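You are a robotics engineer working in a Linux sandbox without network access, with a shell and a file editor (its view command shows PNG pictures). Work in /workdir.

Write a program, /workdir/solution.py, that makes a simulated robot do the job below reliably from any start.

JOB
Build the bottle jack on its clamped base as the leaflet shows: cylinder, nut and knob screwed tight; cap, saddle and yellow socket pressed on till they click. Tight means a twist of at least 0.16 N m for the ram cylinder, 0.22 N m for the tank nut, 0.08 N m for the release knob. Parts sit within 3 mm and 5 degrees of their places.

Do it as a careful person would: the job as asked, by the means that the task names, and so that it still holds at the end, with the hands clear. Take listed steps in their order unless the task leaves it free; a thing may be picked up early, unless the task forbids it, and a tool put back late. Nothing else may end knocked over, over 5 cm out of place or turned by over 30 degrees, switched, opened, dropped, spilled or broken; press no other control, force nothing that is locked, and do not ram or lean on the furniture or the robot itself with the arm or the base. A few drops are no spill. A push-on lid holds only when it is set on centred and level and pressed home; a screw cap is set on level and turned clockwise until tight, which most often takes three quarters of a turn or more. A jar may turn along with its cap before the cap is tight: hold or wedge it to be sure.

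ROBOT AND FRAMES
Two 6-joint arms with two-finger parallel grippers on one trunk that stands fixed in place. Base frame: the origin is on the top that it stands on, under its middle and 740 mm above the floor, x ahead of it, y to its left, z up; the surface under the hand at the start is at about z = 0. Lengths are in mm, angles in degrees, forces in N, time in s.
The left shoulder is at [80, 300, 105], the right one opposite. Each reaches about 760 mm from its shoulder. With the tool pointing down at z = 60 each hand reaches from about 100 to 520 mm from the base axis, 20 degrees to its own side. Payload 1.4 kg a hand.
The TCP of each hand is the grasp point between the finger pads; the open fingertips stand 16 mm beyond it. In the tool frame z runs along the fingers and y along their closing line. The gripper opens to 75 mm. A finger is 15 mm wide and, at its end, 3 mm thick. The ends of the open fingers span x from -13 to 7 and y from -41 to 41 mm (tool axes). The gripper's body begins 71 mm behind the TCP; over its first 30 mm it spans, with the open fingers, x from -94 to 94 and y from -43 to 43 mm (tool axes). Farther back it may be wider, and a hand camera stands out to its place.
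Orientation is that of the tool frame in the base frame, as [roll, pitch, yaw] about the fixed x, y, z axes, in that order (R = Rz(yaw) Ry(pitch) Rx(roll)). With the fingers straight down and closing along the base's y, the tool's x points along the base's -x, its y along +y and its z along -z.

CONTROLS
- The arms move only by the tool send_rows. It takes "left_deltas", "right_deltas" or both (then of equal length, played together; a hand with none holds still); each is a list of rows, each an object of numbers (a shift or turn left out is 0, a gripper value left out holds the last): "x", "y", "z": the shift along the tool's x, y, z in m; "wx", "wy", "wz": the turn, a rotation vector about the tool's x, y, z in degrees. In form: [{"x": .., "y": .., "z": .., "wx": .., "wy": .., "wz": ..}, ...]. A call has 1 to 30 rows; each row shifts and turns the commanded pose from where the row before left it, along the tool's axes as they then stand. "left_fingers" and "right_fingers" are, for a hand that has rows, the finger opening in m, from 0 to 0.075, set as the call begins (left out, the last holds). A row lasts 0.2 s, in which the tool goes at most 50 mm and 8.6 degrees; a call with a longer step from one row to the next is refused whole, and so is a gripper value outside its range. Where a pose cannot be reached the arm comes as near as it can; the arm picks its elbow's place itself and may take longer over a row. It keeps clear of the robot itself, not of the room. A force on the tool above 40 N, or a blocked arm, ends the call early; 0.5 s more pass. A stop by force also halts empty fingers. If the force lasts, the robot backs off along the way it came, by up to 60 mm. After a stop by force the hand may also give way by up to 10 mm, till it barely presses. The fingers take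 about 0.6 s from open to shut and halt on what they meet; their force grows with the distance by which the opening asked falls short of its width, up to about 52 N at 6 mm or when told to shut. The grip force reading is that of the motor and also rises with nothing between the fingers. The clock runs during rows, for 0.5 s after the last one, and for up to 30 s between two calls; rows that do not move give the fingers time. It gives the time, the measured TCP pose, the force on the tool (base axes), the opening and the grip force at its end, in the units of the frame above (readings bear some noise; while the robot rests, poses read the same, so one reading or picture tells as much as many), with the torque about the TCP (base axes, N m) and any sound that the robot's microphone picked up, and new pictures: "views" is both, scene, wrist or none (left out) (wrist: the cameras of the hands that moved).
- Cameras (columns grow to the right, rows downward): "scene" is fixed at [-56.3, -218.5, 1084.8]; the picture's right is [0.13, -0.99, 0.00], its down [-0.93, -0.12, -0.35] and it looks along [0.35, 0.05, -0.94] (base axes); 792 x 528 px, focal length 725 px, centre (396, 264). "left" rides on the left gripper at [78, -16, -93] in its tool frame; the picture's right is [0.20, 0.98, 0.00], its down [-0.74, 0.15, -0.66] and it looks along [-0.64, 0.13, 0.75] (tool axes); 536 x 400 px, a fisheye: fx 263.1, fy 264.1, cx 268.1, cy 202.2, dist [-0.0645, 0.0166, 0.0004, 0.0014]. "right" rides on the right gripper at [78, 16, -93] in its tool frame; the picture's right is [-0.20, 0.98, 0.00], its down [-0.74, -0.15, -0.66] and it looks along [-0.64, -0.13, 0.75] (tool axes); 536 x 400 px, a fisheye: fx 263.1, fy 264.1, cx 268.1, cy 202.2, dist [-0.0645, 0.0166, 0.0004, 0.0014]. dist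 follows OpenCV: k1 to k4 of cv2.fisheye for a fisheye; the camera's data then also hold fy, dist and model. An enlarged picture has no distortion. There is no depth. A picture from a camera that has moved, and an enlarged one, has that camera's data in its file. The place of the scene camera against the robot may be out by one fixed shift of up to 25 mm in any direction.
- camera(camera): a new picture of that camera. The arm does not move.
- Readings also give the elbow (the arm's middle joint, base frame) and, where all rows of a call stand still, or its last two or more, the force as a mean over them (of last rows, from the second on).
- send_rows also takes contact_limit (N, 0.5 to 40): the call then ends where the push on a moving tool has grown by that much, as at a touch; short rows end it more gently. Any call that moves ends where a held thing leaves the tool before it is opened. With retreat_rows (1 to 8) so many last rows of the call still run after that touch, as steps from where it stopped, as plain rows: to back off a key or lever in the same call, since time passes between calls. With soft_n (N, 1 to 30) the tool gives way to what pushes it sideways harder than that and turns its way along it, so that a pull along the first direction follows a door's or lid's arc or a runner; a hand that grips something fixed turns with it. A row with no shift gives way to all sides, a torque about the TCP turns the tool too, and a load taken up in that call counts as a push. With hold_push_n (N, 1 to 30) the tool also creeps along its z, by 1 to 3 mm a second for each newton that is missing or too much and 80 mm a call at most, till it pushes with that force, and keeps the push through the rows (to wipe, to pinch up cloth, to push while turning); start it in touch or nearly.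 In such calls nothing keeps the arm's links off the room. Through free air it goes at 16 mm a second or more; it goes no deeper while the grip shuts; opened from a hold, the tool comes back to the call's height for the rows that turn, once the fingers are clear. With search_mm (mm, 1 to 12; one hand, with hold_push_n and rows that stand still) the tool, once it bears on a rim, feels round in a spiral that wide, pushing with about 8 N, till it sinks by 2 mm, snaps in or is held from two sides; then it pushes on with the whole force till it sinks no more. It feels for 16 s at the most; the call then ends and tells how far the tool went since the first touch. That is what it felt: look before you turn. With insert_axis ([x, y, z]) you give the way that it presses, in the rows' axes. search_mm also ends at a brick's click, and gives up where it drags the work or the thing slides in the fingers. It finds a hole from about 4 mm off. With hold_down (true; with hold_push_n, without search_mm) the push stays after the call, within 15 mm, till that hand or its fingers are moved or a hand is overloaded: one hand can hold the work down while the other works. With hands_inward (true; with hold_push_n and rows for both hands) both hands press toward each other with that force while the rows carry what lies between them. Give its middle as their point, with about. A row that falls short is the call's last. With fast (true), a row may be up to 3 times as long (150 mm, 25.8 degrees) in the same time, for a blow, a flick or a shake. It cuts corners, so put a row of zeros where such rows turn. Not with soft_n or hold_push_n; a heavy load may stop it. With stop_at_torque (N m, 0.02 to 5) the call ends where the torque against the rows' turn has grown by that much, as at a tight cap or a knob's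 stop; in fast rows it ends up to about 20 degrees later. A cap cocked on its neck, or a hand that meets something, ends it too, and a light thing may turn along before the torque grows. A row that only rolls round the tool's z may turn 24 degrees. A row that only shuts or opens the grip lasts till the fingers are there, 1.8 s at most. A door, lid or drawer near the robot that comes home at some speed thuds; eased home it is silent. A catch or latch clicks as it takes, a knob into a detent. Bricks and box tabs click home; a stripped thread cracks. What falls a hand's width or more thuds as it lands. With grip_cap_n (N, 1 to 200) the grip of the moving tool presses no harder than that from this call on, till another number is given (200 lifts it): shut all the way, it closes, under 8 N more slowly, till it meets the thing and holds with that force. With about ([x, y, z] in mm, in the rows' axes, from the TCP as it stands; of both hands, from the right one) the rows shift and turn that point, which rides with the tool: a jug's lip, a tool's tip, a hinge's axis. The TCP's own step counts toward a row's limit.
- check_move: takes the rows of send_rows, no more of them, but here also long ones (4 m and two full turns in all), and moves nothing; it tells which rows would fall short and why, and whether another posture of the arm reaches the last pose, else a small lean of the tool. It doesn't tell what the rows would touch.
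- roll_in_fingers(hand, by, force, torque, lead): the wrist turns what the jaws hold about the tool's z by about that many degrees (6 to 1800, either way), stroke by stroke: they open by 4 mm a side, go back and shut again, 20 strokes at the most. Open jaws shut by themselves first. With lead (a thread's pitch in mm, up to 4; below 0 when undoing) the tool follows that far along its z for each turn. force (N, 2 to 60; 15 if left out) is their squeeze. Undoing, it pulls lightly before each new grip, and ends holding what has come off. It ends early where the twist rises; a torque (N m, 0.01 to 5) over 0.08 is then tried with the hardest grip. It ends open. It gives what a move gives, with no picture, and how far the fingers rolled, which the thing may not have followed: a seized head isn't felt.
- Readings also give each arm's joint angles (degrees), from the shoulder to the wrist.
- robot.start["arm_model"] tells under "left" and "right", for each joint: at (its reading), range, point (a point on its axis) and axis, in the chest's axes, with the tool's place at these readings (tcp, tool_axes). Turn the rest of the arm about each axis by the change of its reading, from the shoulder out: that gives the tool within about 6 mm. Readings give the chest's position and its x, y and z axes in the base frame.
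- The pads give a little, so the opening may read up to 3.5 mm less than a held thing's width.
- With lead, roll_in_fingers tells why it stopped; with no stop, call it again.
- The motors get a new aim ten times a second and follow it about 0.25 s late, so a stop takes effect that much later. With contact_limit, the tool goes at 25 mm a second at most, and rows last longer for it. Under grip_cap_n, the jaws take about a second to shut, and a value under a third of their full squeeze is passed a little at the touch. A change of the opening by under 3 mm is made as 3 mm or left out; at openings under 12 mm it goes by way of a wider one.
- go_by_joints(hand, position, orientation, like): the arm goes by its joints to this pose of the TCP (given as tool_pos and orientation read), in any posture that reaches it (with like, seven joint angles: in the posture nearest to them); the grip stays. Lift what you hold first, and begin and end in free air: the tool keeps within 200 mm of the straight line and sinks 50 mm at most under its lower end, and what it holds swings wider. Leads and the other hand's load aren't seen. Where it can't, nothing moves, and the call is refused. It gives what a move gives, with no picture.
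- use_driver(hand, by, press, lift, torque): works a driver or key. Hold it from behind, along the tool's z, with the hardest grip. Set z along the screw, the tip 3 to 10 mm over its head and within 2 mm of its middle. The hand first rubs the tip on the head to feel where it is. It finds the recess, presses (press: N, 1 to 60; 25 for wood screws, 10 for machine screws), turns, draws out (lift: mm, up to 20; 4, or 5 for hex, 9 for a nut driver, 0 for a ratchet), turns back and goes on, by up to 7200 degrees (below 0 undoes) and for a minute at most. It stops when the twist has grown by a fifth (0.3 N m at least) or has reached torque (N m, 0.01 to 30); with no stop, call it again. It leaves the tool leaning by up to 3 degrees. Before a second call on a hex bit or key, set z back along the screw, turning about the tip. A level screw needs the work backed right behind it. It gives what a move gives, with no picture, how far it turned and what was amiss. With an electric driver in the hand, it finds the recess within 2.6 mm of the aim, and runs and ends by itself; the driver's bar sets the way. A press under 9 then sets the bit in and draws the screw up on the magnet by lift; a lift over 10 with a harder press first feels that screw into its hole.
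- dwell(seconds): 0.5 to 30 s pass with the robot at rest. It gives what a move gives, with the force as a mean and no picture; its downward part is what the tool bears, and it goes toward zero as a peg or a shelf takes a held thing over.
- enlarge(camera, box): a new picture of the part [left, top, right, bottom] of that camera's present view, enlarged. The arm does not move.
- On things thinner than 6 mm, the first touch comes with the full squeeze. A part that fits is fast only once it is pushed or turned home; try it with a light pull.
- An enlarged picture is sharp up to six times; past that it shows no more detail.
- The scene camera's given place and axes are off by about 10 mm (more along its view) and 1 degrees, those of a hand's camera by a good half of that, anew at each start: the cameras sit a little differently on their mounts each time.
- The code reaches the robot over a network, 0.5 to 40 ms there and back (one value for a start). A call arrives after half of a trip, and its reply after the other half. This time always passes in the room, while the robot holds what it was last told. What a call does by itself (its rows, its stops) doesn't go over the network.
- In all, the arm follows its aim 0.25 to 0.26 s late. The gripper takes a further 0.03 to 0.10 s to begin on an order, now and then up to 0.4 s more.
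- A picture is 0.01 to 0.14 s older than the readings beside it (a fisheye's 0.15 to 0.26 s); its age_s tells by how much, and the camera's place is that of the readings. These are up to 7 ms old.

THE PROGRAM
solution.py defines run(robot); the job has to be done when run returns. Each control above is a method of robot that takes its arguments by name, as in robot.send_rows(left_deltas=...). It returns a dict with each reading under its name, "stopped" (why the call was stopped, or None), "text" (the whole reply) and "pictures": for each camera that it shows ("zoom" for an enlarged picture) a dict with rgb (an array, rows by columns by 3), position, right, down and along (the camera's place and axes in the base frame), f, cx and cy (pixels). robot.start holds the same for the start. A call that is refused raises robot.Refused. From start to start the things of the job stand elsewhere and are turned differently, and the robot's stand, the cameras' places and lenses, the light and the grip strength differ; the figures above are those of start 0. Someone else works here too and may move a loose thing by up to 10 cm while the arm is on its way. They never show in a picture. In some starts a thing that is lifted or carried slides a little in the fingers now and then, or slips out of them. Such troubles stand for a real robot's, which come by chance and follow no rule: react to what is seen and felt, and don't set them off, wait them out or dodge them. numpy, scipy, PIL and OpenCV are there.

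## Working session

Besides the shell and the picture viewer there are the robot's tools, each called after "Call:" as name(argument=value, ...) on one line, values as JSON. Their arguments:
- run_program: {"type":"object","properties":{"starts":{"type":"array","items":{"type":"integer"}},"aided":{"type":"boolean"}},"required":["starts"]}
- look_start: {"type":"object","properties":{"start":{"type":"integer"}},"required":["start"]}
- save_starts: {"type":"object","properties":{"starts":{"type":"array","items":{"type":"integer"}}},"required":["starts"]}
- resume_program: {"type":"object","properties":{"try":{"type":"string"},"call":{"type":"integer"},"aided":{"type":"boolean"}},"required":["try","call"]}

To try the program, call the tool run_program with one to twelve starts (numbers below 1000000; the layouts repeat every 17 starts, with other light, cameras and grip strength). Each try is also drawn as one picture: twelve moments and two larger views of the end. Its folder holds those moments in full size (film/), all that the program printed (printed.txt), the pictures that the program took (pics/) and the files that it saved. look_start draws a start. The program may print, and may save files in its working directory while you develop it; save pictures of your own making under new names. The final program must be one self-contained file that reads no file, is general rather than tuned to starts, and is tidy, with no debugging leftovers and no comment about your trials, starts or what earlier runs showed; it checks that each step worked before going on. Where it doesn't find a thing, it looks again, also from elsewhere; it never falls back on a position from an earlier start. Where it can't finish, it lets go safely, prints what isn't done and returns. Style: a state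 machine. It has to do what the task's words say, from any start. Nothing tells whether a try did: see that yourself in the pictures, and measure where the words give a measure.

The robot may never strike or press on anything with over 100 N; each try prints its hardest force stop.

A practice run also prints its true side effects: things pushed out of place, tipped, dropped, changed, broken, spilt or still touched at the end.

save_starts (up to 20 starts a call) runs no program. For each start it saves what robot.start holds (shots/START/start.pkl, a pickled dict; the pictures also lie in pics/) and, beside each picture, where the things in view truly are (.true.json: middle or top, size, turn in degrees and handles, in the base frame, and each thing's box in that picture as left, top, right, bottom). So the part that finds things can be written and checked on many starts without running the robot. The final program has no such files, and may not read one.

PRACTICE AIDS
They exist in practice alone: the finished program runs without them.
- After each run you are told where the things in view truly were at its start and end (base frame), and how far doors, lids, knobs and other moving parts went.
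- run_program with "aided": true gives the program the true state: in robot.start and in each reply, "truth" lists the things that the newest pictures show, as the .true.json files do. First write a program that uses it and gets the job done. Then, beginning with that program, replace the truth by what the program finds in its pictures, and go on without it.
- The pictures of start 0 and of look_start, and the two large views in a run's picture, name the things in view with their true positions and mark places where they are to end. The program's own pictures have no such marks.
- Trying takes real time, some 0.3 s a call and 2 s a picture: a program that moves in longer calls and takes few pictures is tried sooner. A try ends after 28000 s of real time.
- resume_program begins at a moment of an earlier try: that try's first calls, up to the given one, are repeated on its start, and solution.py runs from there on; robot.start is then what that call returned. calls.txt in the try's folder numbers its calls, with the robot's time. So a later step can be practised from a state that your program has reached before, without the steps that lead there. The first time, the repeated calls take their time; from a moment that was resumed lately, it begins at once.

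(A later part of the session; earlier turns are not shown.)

```bash
cd /workdir && cat src/f_rig.py src/g_arm.py
```

```text
# ---------------------------------------------------------------------------
# Self-calibration: where the hands and cameras truly are, given the readings
# ---------------------------------------------------------------------------

LINK_MASSES = ((1, 1.47, 0.5), (2, 0.98, 0.5), (3, 0.47, 0.7), (4, 0.40, 0.8))
HAND_MASS = 0.7
FIRST_JOINT_PLAY = 0.11
JOINT_SCATTER = np.array([0.06, 0.035, 0.035, 0.05, 0.05, 0.05])


def gravity_torques(points, axes, tool, load):
    weights = [(k, mass, points[k] + (points[k + 1] - points[k]) * share) for k, mass, share in LINK_MASSES]
    weights += [(5, HAND_MASS, apply(tool, (-40, 0, -85))), (5, load, tool[:3, 3])]
    torques = np.zeros(6)
    for k, mass, place in weights:
        arm = place - points[:k + 1]
        torques[:k + 1] += 9.81e-3 * mass * (arm[:, 0] * axes[:k + 1, 1] - arm[:, 1] * axes[:k + 1, 0])
    return torques


def turn_columns(points, axes, at):
    """The twist at a point for one degree about each of these axes."""
    return np.vstack([np.radians(np.cross(axes, at - points)).T, axes.T])


def twist_columns(R, origin, at):
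    """The twist at a point for a unit twist along the axes R through an origin."""
    return np.hstack([np.vstack([R, np.zeros((3, 3))]), turn_columns(origin, R.T, at)])


def both(R):
    return np.kron(np.eye(2), R[:3, :3])


class Stance:
    """What is known of an arm at one moment, as read."""

    def __init__(self, hand, q, play=0.0, load=0.0):
        self.hand, self.q, self.play = hand, q, play
        self.torques = gravity_torques(*chain(hand, q), load)


class Rig:
    """Least-squares estimate of the jack's place and of the errors of arms and cameras.

    Each arm has joint offsets, a foot twist, joint flex and a camera twist, six numbers each.
    """

    FIRST = {"scene": 3, "left": 9, "right": 33}

    def __init__(self, mounts):
        self.mounts = mounts
        arm_mean = np.r_[0, 0.4, 0.4, 0, 0, 0, 0, 0, -1.5, 0, -1.0, 0, 0, 0.036, 0.03, 0.25, 0.8, 2.0, np.zeros(6)]
        arm_sigma = np.r_[1.5, 0.7, 0.8, 2.5, 1.2, 3.5, 1, 1.2, 1.5, 0.3, 0.5, 0.1,
                          0.01, 0.008, 0.025, 0.08, 0.15, 0.6, 5, 5, 5, 0.5, 0.5, 0.5]
        self.mean = np.r_[350, 0, -90, np.zeros(6), arm_mean, arm_mean]
        self.sigma = np.r_[1000, 1000, 200, 18, 18, 18, 1, 1, 1, arm_sigma, arm_sigma]
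        self.x, self.cov, self.sightings = self.mean.copy(), np.diag(self.sigma ** 2), []

    def errors(self, hand):
        return self.x[self.FIRST[hand]:][:24].reshape(4, 6)

    def jack(self):
        return pose((self.x[0], self.x[1], 0), rot(EZ * self.x[2]))

    def foot(self, hand):
        return twisted(pose(ARM_FOOT[hand]), self.errors(hand)[1]) @ pose(-ARM_FOOT[hand])

    def mount(self, hand):
        return twisted(self.mounts[hand], self.errors(hand)[3])

    def scene(self):
        return twisted(self.mounts["scene"], self.x[3:9])

    def true_joints(self, stance):
        offsets, _, flex, _ = self.errors(stance.hand)
        return stance.q + offsets + flex * stance.torques + np.r_[stance.play, np.zeros(5)]

    def tool(self, stance):
        return self.foot(stance.hand) @ forward(stance.hand, self.true_joints(stance))

    def camera(self, stance):
        return self.scene() if stance is None else self.tool(stance) @ self.mount(stance.hand)

    def joints(self, hand, T):
        """Joint readings that bring the tool to about these true poses."""
        return joints_for(hand, inv(self.foot(hand)) @ T) - self.errors(hand)[0]

    def reading_for(self, hand, T, play, load):
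        """The pose that the arm reads when its tool truly is at T."""
        wanted = joints_for(hand, inv(self.foot(hand)) @ T)
        q = wanted - self.errors(hand)[0]
        return forward(hand, q + wanted - self.true_joints(Stance(hand, q, play, load)))

    def camera_columns(self, stance, at):
        """How the estimate moves a point that rides with a camera, and that point's scatter."""
        J = np.zeros((6, len(self.x)))
        if stance is None:
            J[:, 3:9] = twist_columns(np.eye(3), self.scene()[:3, 3], at)
            return J, spreads(0.1, 0.1, 0.1, 0.02, 0.02, 0.02)
        points, axes, tool = chain(stance.hand, self.true_joints(stance))
        foot = self.foot(stance.hand)
        joints = turn_columns(apply(foot, points), axes @ foot[:3, :3].T, at)
        tool = foot @ tool
        J[:, self.FIRST[stance.hand]:][:, :24] = np.hstack([
            joints, twist_columns(np.eye(3), ARM_FOOT[stance.hand], at), joints * stance.torques,
            twist_columns(tool[:3, :3], (tool @ self.mount(stance.hand))[:3, 3], at)])
        return J, (joints * JOINT_SCATTER ** 2) @ joints.T + spreads(0.12, 0.12, 0.12, 0.03, 0.03, 0.03)

    def expect_jack(self, stance):
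        """The jack in a camera's frame, its dependence on the estimate, and its scatter."""
        jack, to_camera = self.jack(), inv(self.camera(stance))
        J, scatter = self.camera_columns(stance, jack[:3, 3])
        J[[0, 1, 5], [0, 1, 2]] = -1
        return to_camera @ jack, -both(to_camera) @ J, both(to_camera) @ scatter @ both(to_camera).T

    def expect_fingers(self, stance):
        """The tool in its own camera's frame, likewise."""
        mount, J = self.mount(stance.hand), np.zeros((6, len(self.x)))
        J[:, self.FIRST[stance.hand] + 18:][:, :6] = -both(inv(mount)) @ twist_columns(np.eye(3), mount[:3, 3], np.zeros(3))
        return inv(mount), J, spreads(0.1, 0.1, 0.3, 0.3, 0.3, 0.1)

    def expect_thing(self, stance, T):
        """A thing at T in a camera's frame, and the doubt that the camera's own place adds."""
        to_camera = inv(self.camera(stance))
        J, scatter = self.camera_columns(stance, T[:3, 3])
        return to_camera @ T, both(to_camera) @ (J @ self.cov @ J.T + scatter) @ both(to_camera).T

    def prior(self, expect, stance):
        T, J, scatter = expect(stance)
        return T, 2 * (J @ self.cov @ J.T + scatter)

    def learn(self, expect, stance, fit):
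        self.sightings.append({"expect": expect, "stance": stance, "fit": (fit.T, fit.info, fit.pull), "x": None})
        for _ in range(5):
            H, g = np.diag(self.sigma ** -2.0), self.mean / self.sigma ** 2
            for s in self.sightings:
                if s["x"] is None or np.abs(s["x"] - self.x).max() > 0.4:
                    (T, J, scatter), (seen, info, pull) = s["expect"](s["stance"]), s["fit"]
                    soften = np.linalg.inv(np.eye(6) + info @ scatter)
                    s.update(x=self.x, H=J.T @ soften @ info @ J,
                             g=J.T @ soften @ (info @ (twist_between(T, seen) + J @ self.x) + pull))
                H, g = H + s["H"], g + s["g"]
            before, self.cov = self.x, np.linalg.inv(H)
            self.x = self.cov @ g
            if np.abs(before - self.x).max() < 0.4:
                break


# ---------------------------------------------------------------------------
# Room to move
# ---------------------------------------------------------------------------

class Setback(Exception):
    """A step did not work out; the state machine looks again and goes on."""


def hand_spheres(opening):
    """Spheres (x, y, z, r in the tool frame) that fill the fingers, the body and the camera."""
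    finger = np.array([
        (4, 1.5, 14.3, 1.8), (-4, 1.5, 14.3, 1.8), (3.5, 2, 8, 2.4), (-3, 2, 8, 2.4), (-9.5, 2, 8, 2.4),
        (3, 2.8, 0, 3.1), (-6, 2.8, 0, 3.1), (-15.5, 2.8, 0, 3.1), (2, 3.8, -10, 4.1), (-11, 3.8, -10, 4.1),
        (-23.5, 3.8, -10, 4.1), (0, 6, -22, 6.3), (-17, 6, -22, 6.3), (-34, 6, -22, 6.3),
        (-2, 9, -36, 9.3), (-24, 9, -36, 9.3), (-47, 9, -36, 9.3),
        (-5, 12, -53, 14), (-30, 12, -53, 14), (-56, 12, -53, 14), (-81, 12, -56, 14)])
    finger = finger + (0, opening / 2, 0, 0)
    body = [(x, y, -73, 14) for x in (-8, -32, -56, -80) for y in (-31, -10, 10, 31)]
    rest = [(-44, 0, -105, 31), (-82, 0, -93, 20), (-44, 0, -140, 31), (-44, 0, -172, 36),
            (85, 16, -104, 21), (85, -16, -104, 21), (45, 0, -110, 16), (10, 0, -114, 14)]
    return np.vstack([finger, finger * (1, -1, 1, 1), body, rest])


def part_spheres(name, T):
    """Points spread over a part's surface, as spheres."""
    rows = SHAPES[name].rows
    rims, axes = rows[rows[:, 6] == 0], rows[rows[:, 6] > 0]
    rims = rims[::len(rims) // 60 + 1]
    depth = np.minimum(axes[:, :3] - SHAPES[name].low, SHAPES[name].high - axes[:, :3]).min(1)
    axes = axes[depth > axes[:, 6] - 0.1][::4]
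    return np.c_[apply(T, np.vstack([rims, axes])[:, :3]), np.r_[rims[:, 6], axes[:, 6]]]


def link_spheres(hand, q):
    """Spheres that fill an arm's links, from its foot to its wrist; q may be a stack."""
    q = np.radians(np.atleast_2d(q))
    out = np.stack([np.cos(q[:, 0]), np.sin(q[:, 0]), 0 * q[:, 0]], 1)

    def offset(angle, ahead, up):
        c, s = np.cos(angle)[:, None], np.sin(angle)[:, None]
        return out * (ahead * c + up * s) + EZ * (up * c - ahead * s)

    shoulder = ARM_FOOT[hand] + offset(0 * q[:, 0], 20, 105)
    elbow = shoulder + offset(q[:, 1], 0, 264)
    knuckle, wrist = (elbow + offset(q[:, 1] + q[:, 2], ahead, 60) for ahead in (40, 245))
    pitch = q[:, 1:4].sum(1)
    spheres = [(ARM_FOOT[hand] + 35 * EZ + 0 * out, 42), (shoulder - 12 * out - 12 * EZ, 50)]
    spheres += [(shoulder + (elbow - shoulder) * t, 34) for t in (0.15, 0.32, 0.5, 0.68, 0.85)] + [(elbow, 48)]
    spheres += [(knuckle + (wrist - knuckle) * t, 38) for t in (0, 0.25, 0.5, 0.75, 1)]
    spheres += [(wrist + offset(pitch, 45, -35), 36), (wrist + offset(pitch, 70, -74), 38)]
    return np.stack([np.c_[centre, np.full(len(q), r)] for centre, r in spheres], 1)


MAST = np.array([(0, 0, 20, 52)] + [(-0.4 * z, 0, 70 + z, 30) for z in range(0, 500, 35)]
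                + [(-190, 0, z, 35) for z in range(560, 760, 50)] + [(-130, y, 740, 70) for y in (-45, 45)])


def sphere_gaps(centres, radii, others):
    flat = centres.reshape(-1, 3)
    return (cdist(flat, others[:, :3]) - others[:, 3]).min(1).reshape(centres.shape[:-1]) - radii


class Arm:
    """One arm: its readings, its true pose, and its moves."""

    def __init__(self, cell, hand):
        self.cell, self.hand = cell, hand
        self.play, self.load = 0.0, 0.0
        self.held, self.grip = None, None
        self.q = joints_for(hand, self.reading())

    def value(self, key):
        return self.cell.reply[f"{self.hand}_{key}"]

    def reading(self):
        return reading_pose(self.cell.reply, self.hand)

    def note_reply(self):
        q = joints_for(self.hand, self.reading())
        self.play = float(np.clip(self.play - (q[0] - self.q[0]), -FIRST_JOINT_PLAY, FIRST_JOINT_PLAY))
        self.q = q

    def stance(self):
        return Stance(self.hand, self.q, self.play, self.load)

    def tool(self):
        return self.cell.rig.tool(self.stance())

    def joints(self, T):
        return self.cell.rig.joints(self.hand, T)

    def margin(self, T):
        return joint_margin(self.joints(T))

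    def other(self):
        return self.cell.arms[HANDS[1 - HANDS.index(self.hand)]]

    def spheres(self):
        spheres = hand_spheres(self.value("gripper_width"))
        return spheres if self.held is None else np.vstack([spheres, part_spheres(self.held, self.grip)])

    def clearance(self, T, spheres, ignore=(), other_arm=True):
        """For each tool pose, the least gap of the arm and these tool spheres to all that is around."""
        q = self.joints(T)
        links = link_spheres(self.hand, np.nan_to_num(q))
        centres = spheres[:, :3] @ T[:, :3, :3].transpose(0, 2, 1) + T[:, None, :3, 3]
        own = np.linalg.norm(centres[:, :, None] - links[:, None, :7, :3], axis=3) - links[:, None, :7, 3]
        least = (own.min(2) - spheres[:, 3]).min(1) - 8
        centres = np.concatenate([centres, links[:, 4:, :3]], 1)
        radii = np.r_[spheres[:, 3], links[0, 4:, 3]]
        radii = radii + np.clip((radii - 6) * 0.35, 0, 8)
        others = self.other().body() if other_arm else np.zeros((0, 4))
        gaps = sphere_gaps(centres, radii + 8, np.vstack([MAST, others]))
        if "table" not in ignore:
            gaps = np.minimum(gaps, centres[..., 2] - radii)
        else:
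            gaps = np.minimum(gaps, np.where(radii > 5, centres[..., 2] - radii, 99))
        for name, (shape, place, spare) in self.cell.obstacles().items():
            if name not in ignore:
                gaps = np.minimum(gaps, shape.distance(apply(inv(place), centres), radii + 30) - radii - spare)
        return np.minimum(least, gaps.min(1))

    def body(self):
        spheres = self.spheres()
        spheres = spheres[spheres[:, 3] > 3]
        return np.vstack([link_spheres(self.hand, self.q)[0], np.c_[apply(self.tool(), spheres[:, :3]), spheres[:, 3] + 8]])

    # -- moves ---------------------------------------------------------------

    def send(self, rows, fingers=None, **options):
        """Play rows; gives the reason if the robot stopped them early."""
        if fingers is not None:
            options[self.hand + "_fingers"] = float(np.clip(fingers, 0, 75)) / 1000
        for k in range(0, len(rows), 30):
            stopped = self.cell.call("send_rows", **{self.hand + "_deltas": rows[k:k + 30]}, **options)["stopped"]
            if stopped:
                return stopped
        return None

    def reading_for(self, T):
        return self.cell.rig.reading_for(self.hand, T, self.play, self.load)

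    def line(self, goal, step=20.0, turn=6.0, rest=1, **options):
        """Go straight to a true tool pose, by at most `step` mm and `turn` degrees a row."""
        start = self.reading()
        way = twist_between(start, self.reading_for(goal))
        if not np.isfinite(way).all():
            raise Setback("a pose is out of reach")
        n = max(1, math.ceil(norm(way[:3]) / step), math.ceil(norm(way[3:]) / turn))
        return self.send(rows_along([twisted(start, way * k / n) for k in range(n + 1)]) + [{}] * rest, **options)

    def way_is_clear(self, q0, q1, spheres, ends, wanted):
        """Whether the joint-space line keeps the wanted gap, which may taper to that at the route's ends."""
        n = int(np.abs((q1 - q0) * (1, 1, 1, 0.6, 0.5, 0.3)).max() / 2) + 2
        qs = q0 + np.outer(np.linspace(0, 1, n), q1 - q0)
        rig = self.cell.rig
        T = rig.foot(self.hand) @ forward(self.hand, qs + rig.errors(self.hand)[0])
        needed = np.min([gap - 1.5 + 0.12 * np.linalg.norm(T[:, :3, 3] - at, axis=1) for at, gap in ends], 0)
        return bool((self.clearance(T, spheres) > np.minimum(needed, wanted)).all())

    def route(self, goal):
        """Joint waypoints from here to a true tool pose, or None."""
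        q0, q1, spheres = self.q, joints_for(self.hand, self.reading_for(goal)), self.spheres()
        if joint_margin(q1) < -0.5:
            return None
        T = np.array([self.tool(), goal])
        ends = list(zip(T[:, :3, 3], self.clearance(T, spheres)))

        def raised(q, by):
            back = np.clip(q[1] + 10, -0.4 * by, 0.6 * by)
            return np.clip(q - (0, back, by - back, 0, 0, 0), np.maximum(JOINT_LOW, (-999, -999, -56, -999, -999, -999)), JOINT_HIGH)

        lifts = sorted(((a, b) for a in (0, 10, 22, 36, 52) for b in (0, 10, 22, 36, 52)), key=sum)
        options = [[raised(q0, a)] * (a > 0) + [raised(q1, b)] * (b > 0) for a, b in lifts]
        high = [np.r_[q[0], -12, -22, -8, 0, q[5] / 2] for q in (q0, q1)]
        options += [[raised(q0, a)] + high + [raised(q1, b)] for a in (0, 15, 35) for b in (0, 15, 35)]
        known = {}
        for wanted in (28, 12):
            for vias in options:
                path = [q0] + vias + [q1]
                for a, b in zip(path, path[1:]):
                    key = wanted, a.tobytes(), b.tobytes()
                    if key not in known:
                        known[key] = self.way_is_clear(a, b, spheres, ends, wanted)
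                    if not known[key]:
                        break
                else:
                    return path
        return None

    def travel(self, goal):
        """Go to a true tool pose by a way that is clear of everything known."""
        path = self.route(goal)
        if path is None:
            raise Setback("no clear way for the arm")
        fine = np.vstack([np.linspace(a, b, int(np.abs(b - a).max() * 3) + 2) for a, b in zip(path, path[1:])])
        poses = forward(self.hand, fine)
        shifts = np.linalg.norm(np.diff(poses[:, :3, 3], axis=0), axis=1)
        turns = np.degrees(np.linalg.norm(np.diff(poses[:, :3, :3], axis=0), axis=(1, 2)) / math.sqrt(2))
        effort = np.r_[0, np.cumsum(np.maximum(shifts / 40, turns / 7.4))]
        marks = np.linspace(0.4, effort[-1] - 0.3, math.ceil(effort[-1]) + 1) if effort[-1] > 1 else []
        picks = np.r_[0, np.searchsorted(effort, marks), len(poses) - 1].astype(int)
        stopped = self.send(rows_along(poses[picks]) + [{}])
        if stopped:
            raise Setback(f"the arm was stopped on its way ({stopped})")

    def rise(self, height):
        """Lift the tool straight up to a height, leaning it outward where the wrist needs that."""
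        poses = [self.reading()]
        while poses[-1][2, 3] < height:
            T = shifted(poses[-1], 12 * EZ)
            axis = np.cross(unit((T[:3, 3] - ARM_FOOT[self.hand]) * (1, 1, 0)), EZ)
            leaned = [twisted(T, np.r_[0, 0, 0, axis * lean]) for lean in range(9)]
            poses.append(next((T for T in leaned if joint_margin(joints_for(self.hand, T)) > 2), leaned[4]))
        return self.send(rows_along(poses)) if len(poses) > 1 else None

    def park(self):
        """Fold the arm up on its own side, out of the other's way."""
        q = np.array([55.0 if self.hand == "left" else -55.0, -25, -10, -8, 0, 0])
        if np.abs(self.q - q).max() > 8:
            self.travel(self.cell.rig.tool(Stance(self.hand, q)))
```

```bash
cd /workdir && cat src/h_cell.py w/dev.py w/exp2.py w/lib.py w/dims.py w/mk.sh
```

```text
# ---------------------------------------------------------------------------
# The work cell: robot, cameras and what is known of the things
# ---------------------------------------------------------------------------

WALL = Shape(Hull(box(-1500, 1500, 385, 600, 0, 1500).corners, [(0, 1), (2, 6)]))
FREE_VIEW = unit((0, -0.36, 1))


class Cell:
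    def __init__(self, robot):
        self.robot, self.reply = robot, robot.start
        self.lenses = robot.start["pictures"]
        mounts = {hand: inv(reading_pose(self.reply, hand)) @ camera_pose(self.lenses[hand]) for hand in HANDS}
        self.rig = Rig(dict(mounts, scene=camera_pose(self.lenses["scene"])))
        self.arms = {hand: Arm(self, hand) for hand in HANDS}
        self.things = {}

    def call(self, control, **arguments):
        try:
            self.reply = getattr(self.robot, control)(**arguments)
        except self.robot.Refused as why:
            raise Setback(f"the robot refused a move ({why})") from None
        for arm in self.arms.values():
            arm.note_reply()
        return self.reply

    def obstacles(self):
        """Shape, pose and extra berth of all that the arms must keep off."""
        known = {name: (SHAPES[name], T, 8 if name == "leaflet" else 0) for name, T in self.things.items()}
        if "jack" in self.things:
            known["wall"] = WALL, self.things["jack"], 0
        return known

    # -- pictures ------------------------------------------------------------

    def stance(self, camera):
        return self.arms[camera].stance() if camera in HANDS else None

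    def pixels(self, camera, X):
        """Where points of the camera's frame lie in its plain picture."""
        lens = self.lenses[camera]
        xy = X[:, :2] / np.maximum(X[:, 2:], 1.0)
        if lens.get("model") == "fisheye":
            r = np.linalg.norm(xy, axis=1, keepdims=True) + 1e-9
            angle = np.arctan(r)
            xy = xy / r * angle * np.polyval(np.r_[lens["dist"][::-1], 1], angle ** 2)
        return xy * (lens["f"], lens.get("fy", lens["f"])) + (lens["cx"], lens["cy"])

    def shoot(self, camera, points=None):
        """An enlarged picture that takes in these points of the base frame, or the camera's free view."""
        size = np.array(self.lenses[camera]["rgb"].shape[1::-1])
        if points is not None:
            uv = self.pixels(camera, apply(inv(self.rig.camera(self.stance(camera))), points))
            uv = np.clip(uv, 0, size)
            middle, half = (uv.min(0) + uv.max(0)) / 2, np.maximum(np.ptp(uv, axis=0) / 2, size[1] / 13)
            frame = np.r_[np.maximum(middle - half, 0), np.minimum(middle + half, size)]
        else:
            frame = np.tile(size, 2) * ((0.2, 0.08, 0.8, 0.62) if camera in HANDS else (0, 0, 1, 1))
        picture = Picture(self.robot.enlarge(camera=camera, box=[int(v) for v in frame])["pictures"]["zoom"])
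        picture.camera, picture.stance = camera, None
        if camera in HANDS:
            arm = self.arms[camera]
            q = joints_for(camera, picture.told @ inv(self.rig.mounts[camera]))
            picture.stance = Stance(camera, q, arm.play, arm.load)
        return picture

    def cover(self, picture, ignore=()):
        """A test for which points of a picture's frame lie behind the fingers or other known things."""
        to_camera = inv(self.rig.camera(picture.stance))
        covers = [(SHAPES[name], inv(to_camera @ T), -0.3) for name, T in self.things.items() if name not in ignore]
        if picture.camera in HANDS:
            arm, mount = self.arms[picture.camera], self.rig.mount(picture.camera)
            if "hand" not in ignore:
                covers.append((hand_shape(round(arm.value("gripper_width"))), mount, 0.5))
            if arm.held is not None and arm.held not in ignore:
                covers.append((SHAPES[arm.held], inv(arm.grip) @ mount, 0.6))

        def hidden(X):
            hit = np.zeros(len(X), bool)
            for shape, back, margin in covers:
                Y, eye = apply(back, X), back[:3, 3]
                near = np.linalg.norm(np.cross(unit(Y - eye), shape.middle - eye), axis=1) < shape.radius + 2
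                if near.any():
                    hit[near] |= shape.hides(Y[near], eye, margin)
            return hit

        return hidden

    def viewpoints(self, arm, target, distances, slants):
        """Tool poses, clear of everything, from which the hand's camera sees a point beside its fingers."""
        looks = np.array([rot(EZ * turn) @ rot(EY * (180 - slant)) @ rot(EZ * roll) @ swing(FREE_VIEW, EZ)
                          for slant in slants for turn in range(0, 360, 30) for roll in range(0, 360, 30)])
        T = np.tile(np.eye(4), (len(distances), len(looks), 1, 1))
        T[..., :3, :3] = looks
        T[..., :3, 3] = target - np.array(distances)[:, None, None] * (looks @ FREE_VIEW)
        T = T.reshape(-1, 4, 4) @ inv(self.rig.mount(arm.hand))
        T = T[arm.margin(T) > 4]
        return T[arm.clearance(T, arm.spheres()) > 30] if len(T) else T

    # -- calibration ---------------------------------------------------------

    def sight_fingers(self, arm):
        """Measure where the hand's camera sits against its fingers."""
        opening = arm.value("gripper_width")
        picture = self.shoot(arm.hand, apply(arm.tool(), [(0, side * (opening / 2 + 22), z)
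                                                           for side in (1, -1) for z in (28, -25)]))
        guess, cov = self.rig.prior(self.rig.expect_fingers, picture.stance)
        nearer = unit(guess[:3, 3]) * min(6.0, math.sqrt(cov[2, 2]))
        fit = Fit(picture, hand_shape(opening), guess, cov).search([shifted(guess, nearer * k) for k in (0, -1, 1)], 5)
        log("fingers", arm.hand, opening, fit.score, twist_between(guess, fit.T))  # dev
        if fit.score > 0.55:
            self.rig.learn(self.rig.expect_fingers, picture.stance, fit)
        return fit.score > 0.55

    def sight_jack(self, camera, picture=None):
        """Measure a camera's pose against the jack's base, and learn from it."""
        picture = picture or self.shoot(camera, apply(self.rig.jack(), JACK_FRAME))
        guess, cov = self.rig.prior(self.rig.expect_jack, picture.stance)
        cov = cov + spreads(1, 1, 1, 0.2, 0.2, 0.2)
        sight = unit(guess[:3, 3])
        depth, roll = math.sqrt(sight @ cov[:3, :3] @ sight), math.sqrt(sight @ cov[3:, 3:] @ sight)
        variants = [twisted(guess, np.r_[sight * a, sight * b]) for a in ((0, -12, 12) if depth > 6 else (0,))
                    for b in ((0, -3.5, 3.5, -7, 7) if roll > 2 else (0,))]
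        fit = Fit(picture, SHAPES["jack"], guess, cov, self.cover(picture, ["jack"])).search(variants)
        good = fit.score > 0.5 and fit.share > 0.25
        log("jack", camera, fit.score, fit.share, twist_between(guess, fit.T))  # dev
        if good:
            self.rig.learn(self.rig.expect_jack, picture.stance, fit)
            self.things["jack"] = self.rig.jack()
        return good


JACK_FRAME = np.array([(-75, -45, 0), (-75, -25, 25), (-45, 55, 0), (118, 55, 0), (148, -25, 25), (148, -45, 0),
                       (118, -65, 0), (-45, -65, 0), (92, 28, 90)])

import pickle,time,os
LOG=open('log.txt','w');T0=time.time()
np.set_printoptions(precision=2,suppress=True,linewidth=200)
cv2.setNumThreads(1)
NCALL=[0]
def log(*a): print(f'[{NCALL[0]}|{time.time()-T0:.0f}|{time.process_time():.0f}]',*[round(float(x),2) if isinstance(x,(float,np.floating)) else x for x in a],file=LOG,flush=True)
NAMES={'tank seal':'seal','jack ram':'ram','oil tank':'tank','pump plunger':'plunger','overload valve cap':'cap','release knob':'knob','ram cylinder':'cylinder','tank nut':'nut','jack saddle':'saddle','handle socket':'socket','valve stand':'stand','tube rack':'rack','seal rest':'rest','leaflet':'leaflet'}
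TRUTH={}
def true_pose(t): return pose((*t['centre'][:2],t['foot_top_z'][0] if not t['tilt'] else 0),rot(EZ*t['yaw']))
class Spy:
    def __init__(s,r):
        s.r=r;s.start=r.start;s.Refused=r.Refused;s.note(r.start)
    def note(s,r):
        for t in r.get('truth') or []: TRUTH[NAMES.get(t['name'],t['name'])]=dict(t,call=NCALL[0])
    def __getattr__(s,n):
        def f(**k):
            NCALL[0]+=1
            r=getattr(s.r,n)(**k);s.note(r);return r
        return f
def pack(p,cell):
    return dict(jpg=cv2.imencode('.png',p.rgb)[1],f=p.f,cx=p.centre[0]+.5,cy=p.centre[1]+.5,position=p.told[:3,3],right=p.told[:3,0],down=p.told[:3,1],along=p.told[:3,2],camera=p.camera,
      stance=None if p.stance is None else (p.stance.hand,p.stance.q,p.stance.play),opening=cell.arms[p.camera].value('gripper_width') if p.stance else 0)
def run(robot):
    robot=Spy(robot);c=Cell(robot);rng=np.random.default_rng(0)
    for a in c.arms.values(): a.rise(220)
    for a in c.arms.values(): a.park()
    robot.camera(camera='scene')
    for n,t in TRUTH.items(): c.things[n]=true_pose(t)
    J=c.things['stand']@pose((-238,-50,0));c.rig.x[:3]=c.rig.mean[:3]=[J[0,3],J[1,3],heading(J[:3,0])];c.rig.cov[:3,:3]=spreads(25,25,3)
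    c.things['jack']=J
    wide=[];close=[]
    arms=sorted(c.arms.values(),key=lambda a:norm(ARM_FOOT[a.hand]-J[:3,3]))
    for a in arms:
        V=c.viewpoints(a,apply(c.rig.jack(),(36,0,20)),(260,330,400),(15,35,55));log('views',len(V))
        for i in range(7):
            try: a.travel(V[rng.integers(len(V))])
            except Setback as e: log(e);continue
            if i<2: a.send([{}]*3,fingers=(25,75)[i]);c.sight_fingers(a)
            c.sight_jack(a.hand);wide.append(pack(c.shoot(a.hand),c))
        for n,t in list(TRUTH.items()):
            T=c.things[n]=true_pose(t)
            if (T[1,3]>0)!=(a.hand=='left'): continue
            S=SHAPES[n];m=apply(T,S.middle)
            for sl,ds in (((20,),(230,300)),((45,),(200,260)),((65,),(200,260))):
                V=c.viewpoints(a,m,np.array(ds)+(S.radius if n=='leaflet' else 0),sl)
                if not len(V): log('no view',n,sl);continue
                k=np.argmin(np.abs(a.joints(V)-a.q).max(1)+rng.uniform(0,40,len(V)))
                try: a.travel(V[k])
                except Setback as e: log(n,e);continue
                log(n,twist_between(V[k],a.tool()),a.q)
                close.append((n,pack(c.shoot(a.hand,apply(T,S.middle+(S.corners-S.middle)*1.1)),c)))
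                if sl==(20,): wide.append(pack(c.shoot(a.hand),c))
        a.park()
    c.sight_jack('scene');wide.append(pack(c.shoot('scene'),c))
    pickle.dump(dict(wide=wide,close=close,x=c.rig.x,cov=c.rig.cov,mounts=c.rig.mounts,truth=TRUTH),open('out.pkl','wb'))
import glob,pickle,sys,time,os
for _f in sorted(glob.glob('/workdir/src/[a-y]_*.py')): exec(compile(open(_f).read(),_f,'exec'))
np.set_printoptions(precision=2,suppress=True,linewidth=170)
def overlay(pic,items,scale=1,gain=1.0):
    im=(255*(pic.rgb[:,:,::-1]/255.)**(1/gain)).astype(np.uint8)
    im=cv2.resize(im,None,fx=scale,fy=scale,interpolation=cv2.INTER_CUBIC)
    for k,(shape,T) in enumerate(items):
        X,_=shape.visible_edges(inv(T)[:3,3])
        for u in (pic.project(apply(T,X))+0.5)*scale-0.5:
            if np.abs(u).max()<1e4: cv2.circle(im,(int(round(u[0]*16)),int(round(u[1]*16))),12,[(255,255,0),(255,0,255),(0,255,255),(0,255,0)][k%4],-1,cv2.LINE_AA,4)
    return im
def grid(ims,cols,size=None,name='/workdir/w/t.png'):
    if size: ims=[cv2.resize(i,size,interpolation=cv2.INTER_AREA) for i in ims]
    ims=list(ims)
    while len(ims)%cols: ims.append(np.zeros_like(ims[0]))
    cv2.imwrite(name,np.vstack([np.hstack(ims[i:i+cols]) for i in range(0,len(ims),cols)]))
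from lib import *
def refine_dims(make,D,free,views,iters=5,cov=spreads(50,50,50,10,10,10),verbose=True,pri=3.0,sp=(3,2,1.5,1,1,1,1,1)):
    """views: list of [Picture,T(,hidden)]"""
    D={k:v+(0.003+0.0071*(i%7)+0.0031*i/7 if k in free else 0) for i,(k,v) in enumerate(D.items())}
    for it in range(iters):
        cache={}
        def shapes(*a):
            if a in cache: return cache[a]
            B=make(D,*a);Bs=[]
            for k in free:
                for e in (0.001,-0.001):
                    b=make(dict(D,**{k:D[k]+e}),*a)
                    if len(b.rows)==len(B.rows): break
                Bs.append((b,e))
            cache[a]=B,Bs;return B,Bs
        H=np.eye(len(free))/pri**2;g=np.zeros(len(free));sc=[]
        for v in views:
            p,T=v[:2];hid=v[2] if len(v)>2 else None
            o=v[3] if len(v)>3 else {}
            B,Bs=shapes(*o.get('args',()));c=o.get('cov',cov)
            f=Fit(p,B,o.get('guess',T),c,hid);f.T=T;f.refine((sp[it],1));T=v[1]=f.T;sc.append(f.score)
            eye=inv(T)[:3,3];X,Tg=B.outline(eye);m=~B.hides(X,eye)&(B.distance(X)>-.12)&p.contains(p.project(apply(T,X)))
            if hid: m&=~hid(apply(T,X))
            Xc=apply(T,X[m]);n=p.edge_normals(Xc,Tg[m]@T[:3,:3].T);uv=p.project(Xc)
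            off,cl=p.nearest_edges(uv,n,sp[it]);J=f.jacobian(Xc,n,T)
            Jd=np.array([((p.project(apply(T,b.outline(eye)[0][m]))-uv)*n).sum(1)/e for b,e in Bs]).T
            w=cl**2/(1+(off/(0.7*sp[it]+.5))**2)**2
            A=np.linalg.inv((J.T*w)@J+np.linalg.inv(c));C=(Jd.T*w)@J
            H+=(Jd.T*w)@Jd-C@A@C.T;g+=(Jd.T*w)@off-C@A@((J.T*w)@off-np.linalg.inv(c)@twist_between(f.guess,T))
        d=np.linalg.solve(H,g)
        for k,x in zip(free,d): D[k]+=x
        if verbose: print(it,round(np.mean(sc),3),round(np.min(sc),3))
    sd=np.sqrt(np.diag(np.linalg.inv(H)))
    print(' '.join(f'{k}={D[k]:.2f}'+(f'(±{s:.2f})' if s>.05 else '') for k,s in zip(free,sd)))
    return D
#!/bin/bash
cd /workdir; (echo 'import os; os.environ["OPENBLAS_NUM_THREADS"]="1"'; cat src/[a-y]_*.py w/dev.py "$@") > solution.py; python3 -m py_compile solution.py
```

Call:
run_program(starts=[0,4,16], aided=true)

```text
start 0: the program ran to its end; ended at 216 s after 157 calls; force stops 0; side effects: none; picture: runs/008_start0/film.png
truly, at the start (base frame, mm): tank seal middle [282.0, -246.0, 14.0], turned -81.0 degrees; jack ram middle [345.0, 170.0, 77.0], turned -59.0 degrees; oil tank middle [410.0, 345.0, 50.0], turned -23.0 degrees; pump plunger middle [295.0, 140.0, 36.0], turned -59.0 degrees; overload valve cap middle [285.0, -39.0, 8.0], turned 4.0 degrees; release knob middle [260.0, -119.0, 17.0], turned 131.0 degrees; ram cylinder middle [442.0, -23.0, 56.0], turned 68.0 degrees; tank nut middle [113.0, 35.0, 12.0], turned -74.0 degrees; jack saddle middle [210.0, -67.0, 8.0], turned 104.0 degrees; handle socket middle [484.0, 89.0, 16.0], turned -169.0 degrees; valve stand middle [430.0, -200.0, 11.0], turned -90.0 degrees; tube rack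 middle [351.0, 174.0, 13.0], turned -59.0 degrees; seal rest middle [282.0, -246.0, 6.0], turned -81.0 degrees; leaflet middle [599.0, -386.0, 133.0], turned -84.0 degrees
truly, at the end (base frame, mm): tank seal middle [282.0, -246.0, 14.0], turned -81.0 degrees; jack ram middle [345.0, 170.0, 77.0], turned -59.0 degrees; oil tank middle [410.0, 345.0, 50.0], turned -23.0 degrees; pump plunger middle [295.0, 140.0, 36.0], turned -59.0 degrees; overload valve cap middle [285.0, -39.0, 8.0], turned 4.0 degrees; release knob middle [260.0, -119.0, 17.0], turned 131.0 degrees; ram cylinder middle [442.0, -23.0, 56.0], turned 68.0 degrees; tank nut middle [113.0, 35.0, 12.0], turned -74.0 degrees; jack saddle middle [210.0, -67.0, 8.0], turned 104.0 degrees; handle socket middle [484.0, 89.0, 16.0], turned -169.0 degrees; seal rest middle [282.0, -246.0, 6.0], turned -81.0 degrees; tube rack middle [351.0, 174.0, 13.0], turned -59.0 degrees

start 4: the program ran to its end; ended at 220 s after 151 calls; force stops 0; side effects: none; picture: runs/008_start4/film.png
truly, at the start (base frame, mm): tank seal middle [169.0, -168.0, 14.0], turned -93.0 degrees; jack ram middle [399.0, 313.0, 77.0], turned -91.0 degrees; oil tank middle [161.0, 176.0, 50.0], turned -74.0 degrees; pump plunger middle [341.0, 314.0, 36.0], turned -91.0 degrees; overload valve cap middle [476.0, 182.0, 8.0], turned 10.0 degrees; release knob middle [519.0, -110.0, 17.0], turned 119.0 degrees; ram cylinder middle [169.0, 437.0, 56.0], turned 34.0 degrees; tank nut middle [244.0, 327.0, 12.0], turned 95.0 degrees; jack saddle middle [264.0, -317.0, 8.0], turned 95.0 degrees; handle socket middle [305.0, -93.0, 16.0], turned 53.0 degrees; tube rack middle [406.0, 313.0, 13.0], turned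 -91.0 degrees; valve stand middle [430.0, -100.0, 11.0], turned -90.0 degrees; leaflet middle [659.0, -187.0, 133.0], turned -88.0 degrees; seal rest middle [169.0, -168.0, 6.0], turned -93.0 degrees
truly, at the end (base frame, mm): tank seal middle [169.0, -168.0, 14.0], turned -93.0 degrees; jack ram middle [399.0, 313.0, 77.0], turned -91.0 degrees; oil tank middle [161.0, 176.0, 50.0], turned -74.0 degrees; pump plunger middle [341.0, 314.0, 36.0], turned -91.0 degrees; overload valve cap middle [476.0, 182.0, 8.0], turned 10.0 degrees; release knob middle [519.0, -110.0, 17.0], turned 119.0 degrees; ram cylinder middle [169.0, 437.0, 56.0], turned 34.0 degrees; tank nut middle [244.0, 327.0, 12.0], turned 95.0 degrees; jack saddle middle [264.0, -317.0, 8.0], turned 95.0 degrees; tube rack middle [406.0, 313.0, 13.0], turned -91.0 degrees; seal rest middle [169.0, -168.0, 6.0], turned -93.0 degrees

start 16: the program ran to its end; ended at 197 s after 147 calls; force stops 0; side effects: none; picture: runs/008_start16/film.png
truly, at the start (base frame, mm): tank seal middle [336.0, -587.0, 14.0], turned -104.0 degrees; jack ram middle [464.0, -117.0, 77.0], turned -68.0 degrees; oil tank middle [132.0, -1.0, 50.0], turned -28.0 degrees; pump plunger middle [411.0, -139.0, 36.0], turned -68.0 degrees; overload valve cap middle [227.0, -358.0, 8.0], turned 155.0 degrees; release knob middle [477.0, -268.0, 17.0], turned -67.0 degrees; ram cylinder middle [174.0, -209.0, 56.0], turned 60.0 degrees; tank nut middle [230.0, -288.0, 12.0], turned 93.0 degrees; jack saddle middle [258.0, -482.0, 8.0], turned -162.0 degrees; handle socket middle [557.0, -295.0, 16.0], turned 52.0 degrees; tube rack middle [471.0, -114.0, 13.0], turned -68.0 degrees; valve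 stand middle [430.0, -500.0, 11.0], turned -90.0 degrees; seal rest middle [336.0, -587.0, 6.0], turned -104.0 degrees; leaflet middle [588.0, -573.0, 133.0], turned -93.0 degrees
truly, at the end (base frame, mm): tank seal middle [336.0, -587.0, 14.0], turned -104.0 degrees; jack ram middle [464.0, -117.0, 77.0], turned -68.0 degrees; oil tank middle [132.0, -1.0, 50.0], turned -28.0 degrees; pump plunger middle [411.0, -139.0, 36.0], turned -68.0 degrees; overload valve cap middle [227.0, -358.0, 8.0], turned 155.0 degrees; release knob middle [477.0, -268.0, 17.0], turned -67.0 degrees; ram cylinder middle [174.0, -209.0, 56.0], turned 60.0 degrees; tank nut middle [230.0, -288.0, 12.0], turned 93.0 degrees; jack saddle middle [258.0, -482.0, 8.0], turned -162.0 degrees; handle socket middle [557.0, -295.0, 16.0], turned 52.0 degrees; seal rest middle [336.0, -587.0, 6.0], turned -104.0 degrees; valve stand middle [430.0, -500.0, 11.0], turned -90.0 degrees
```

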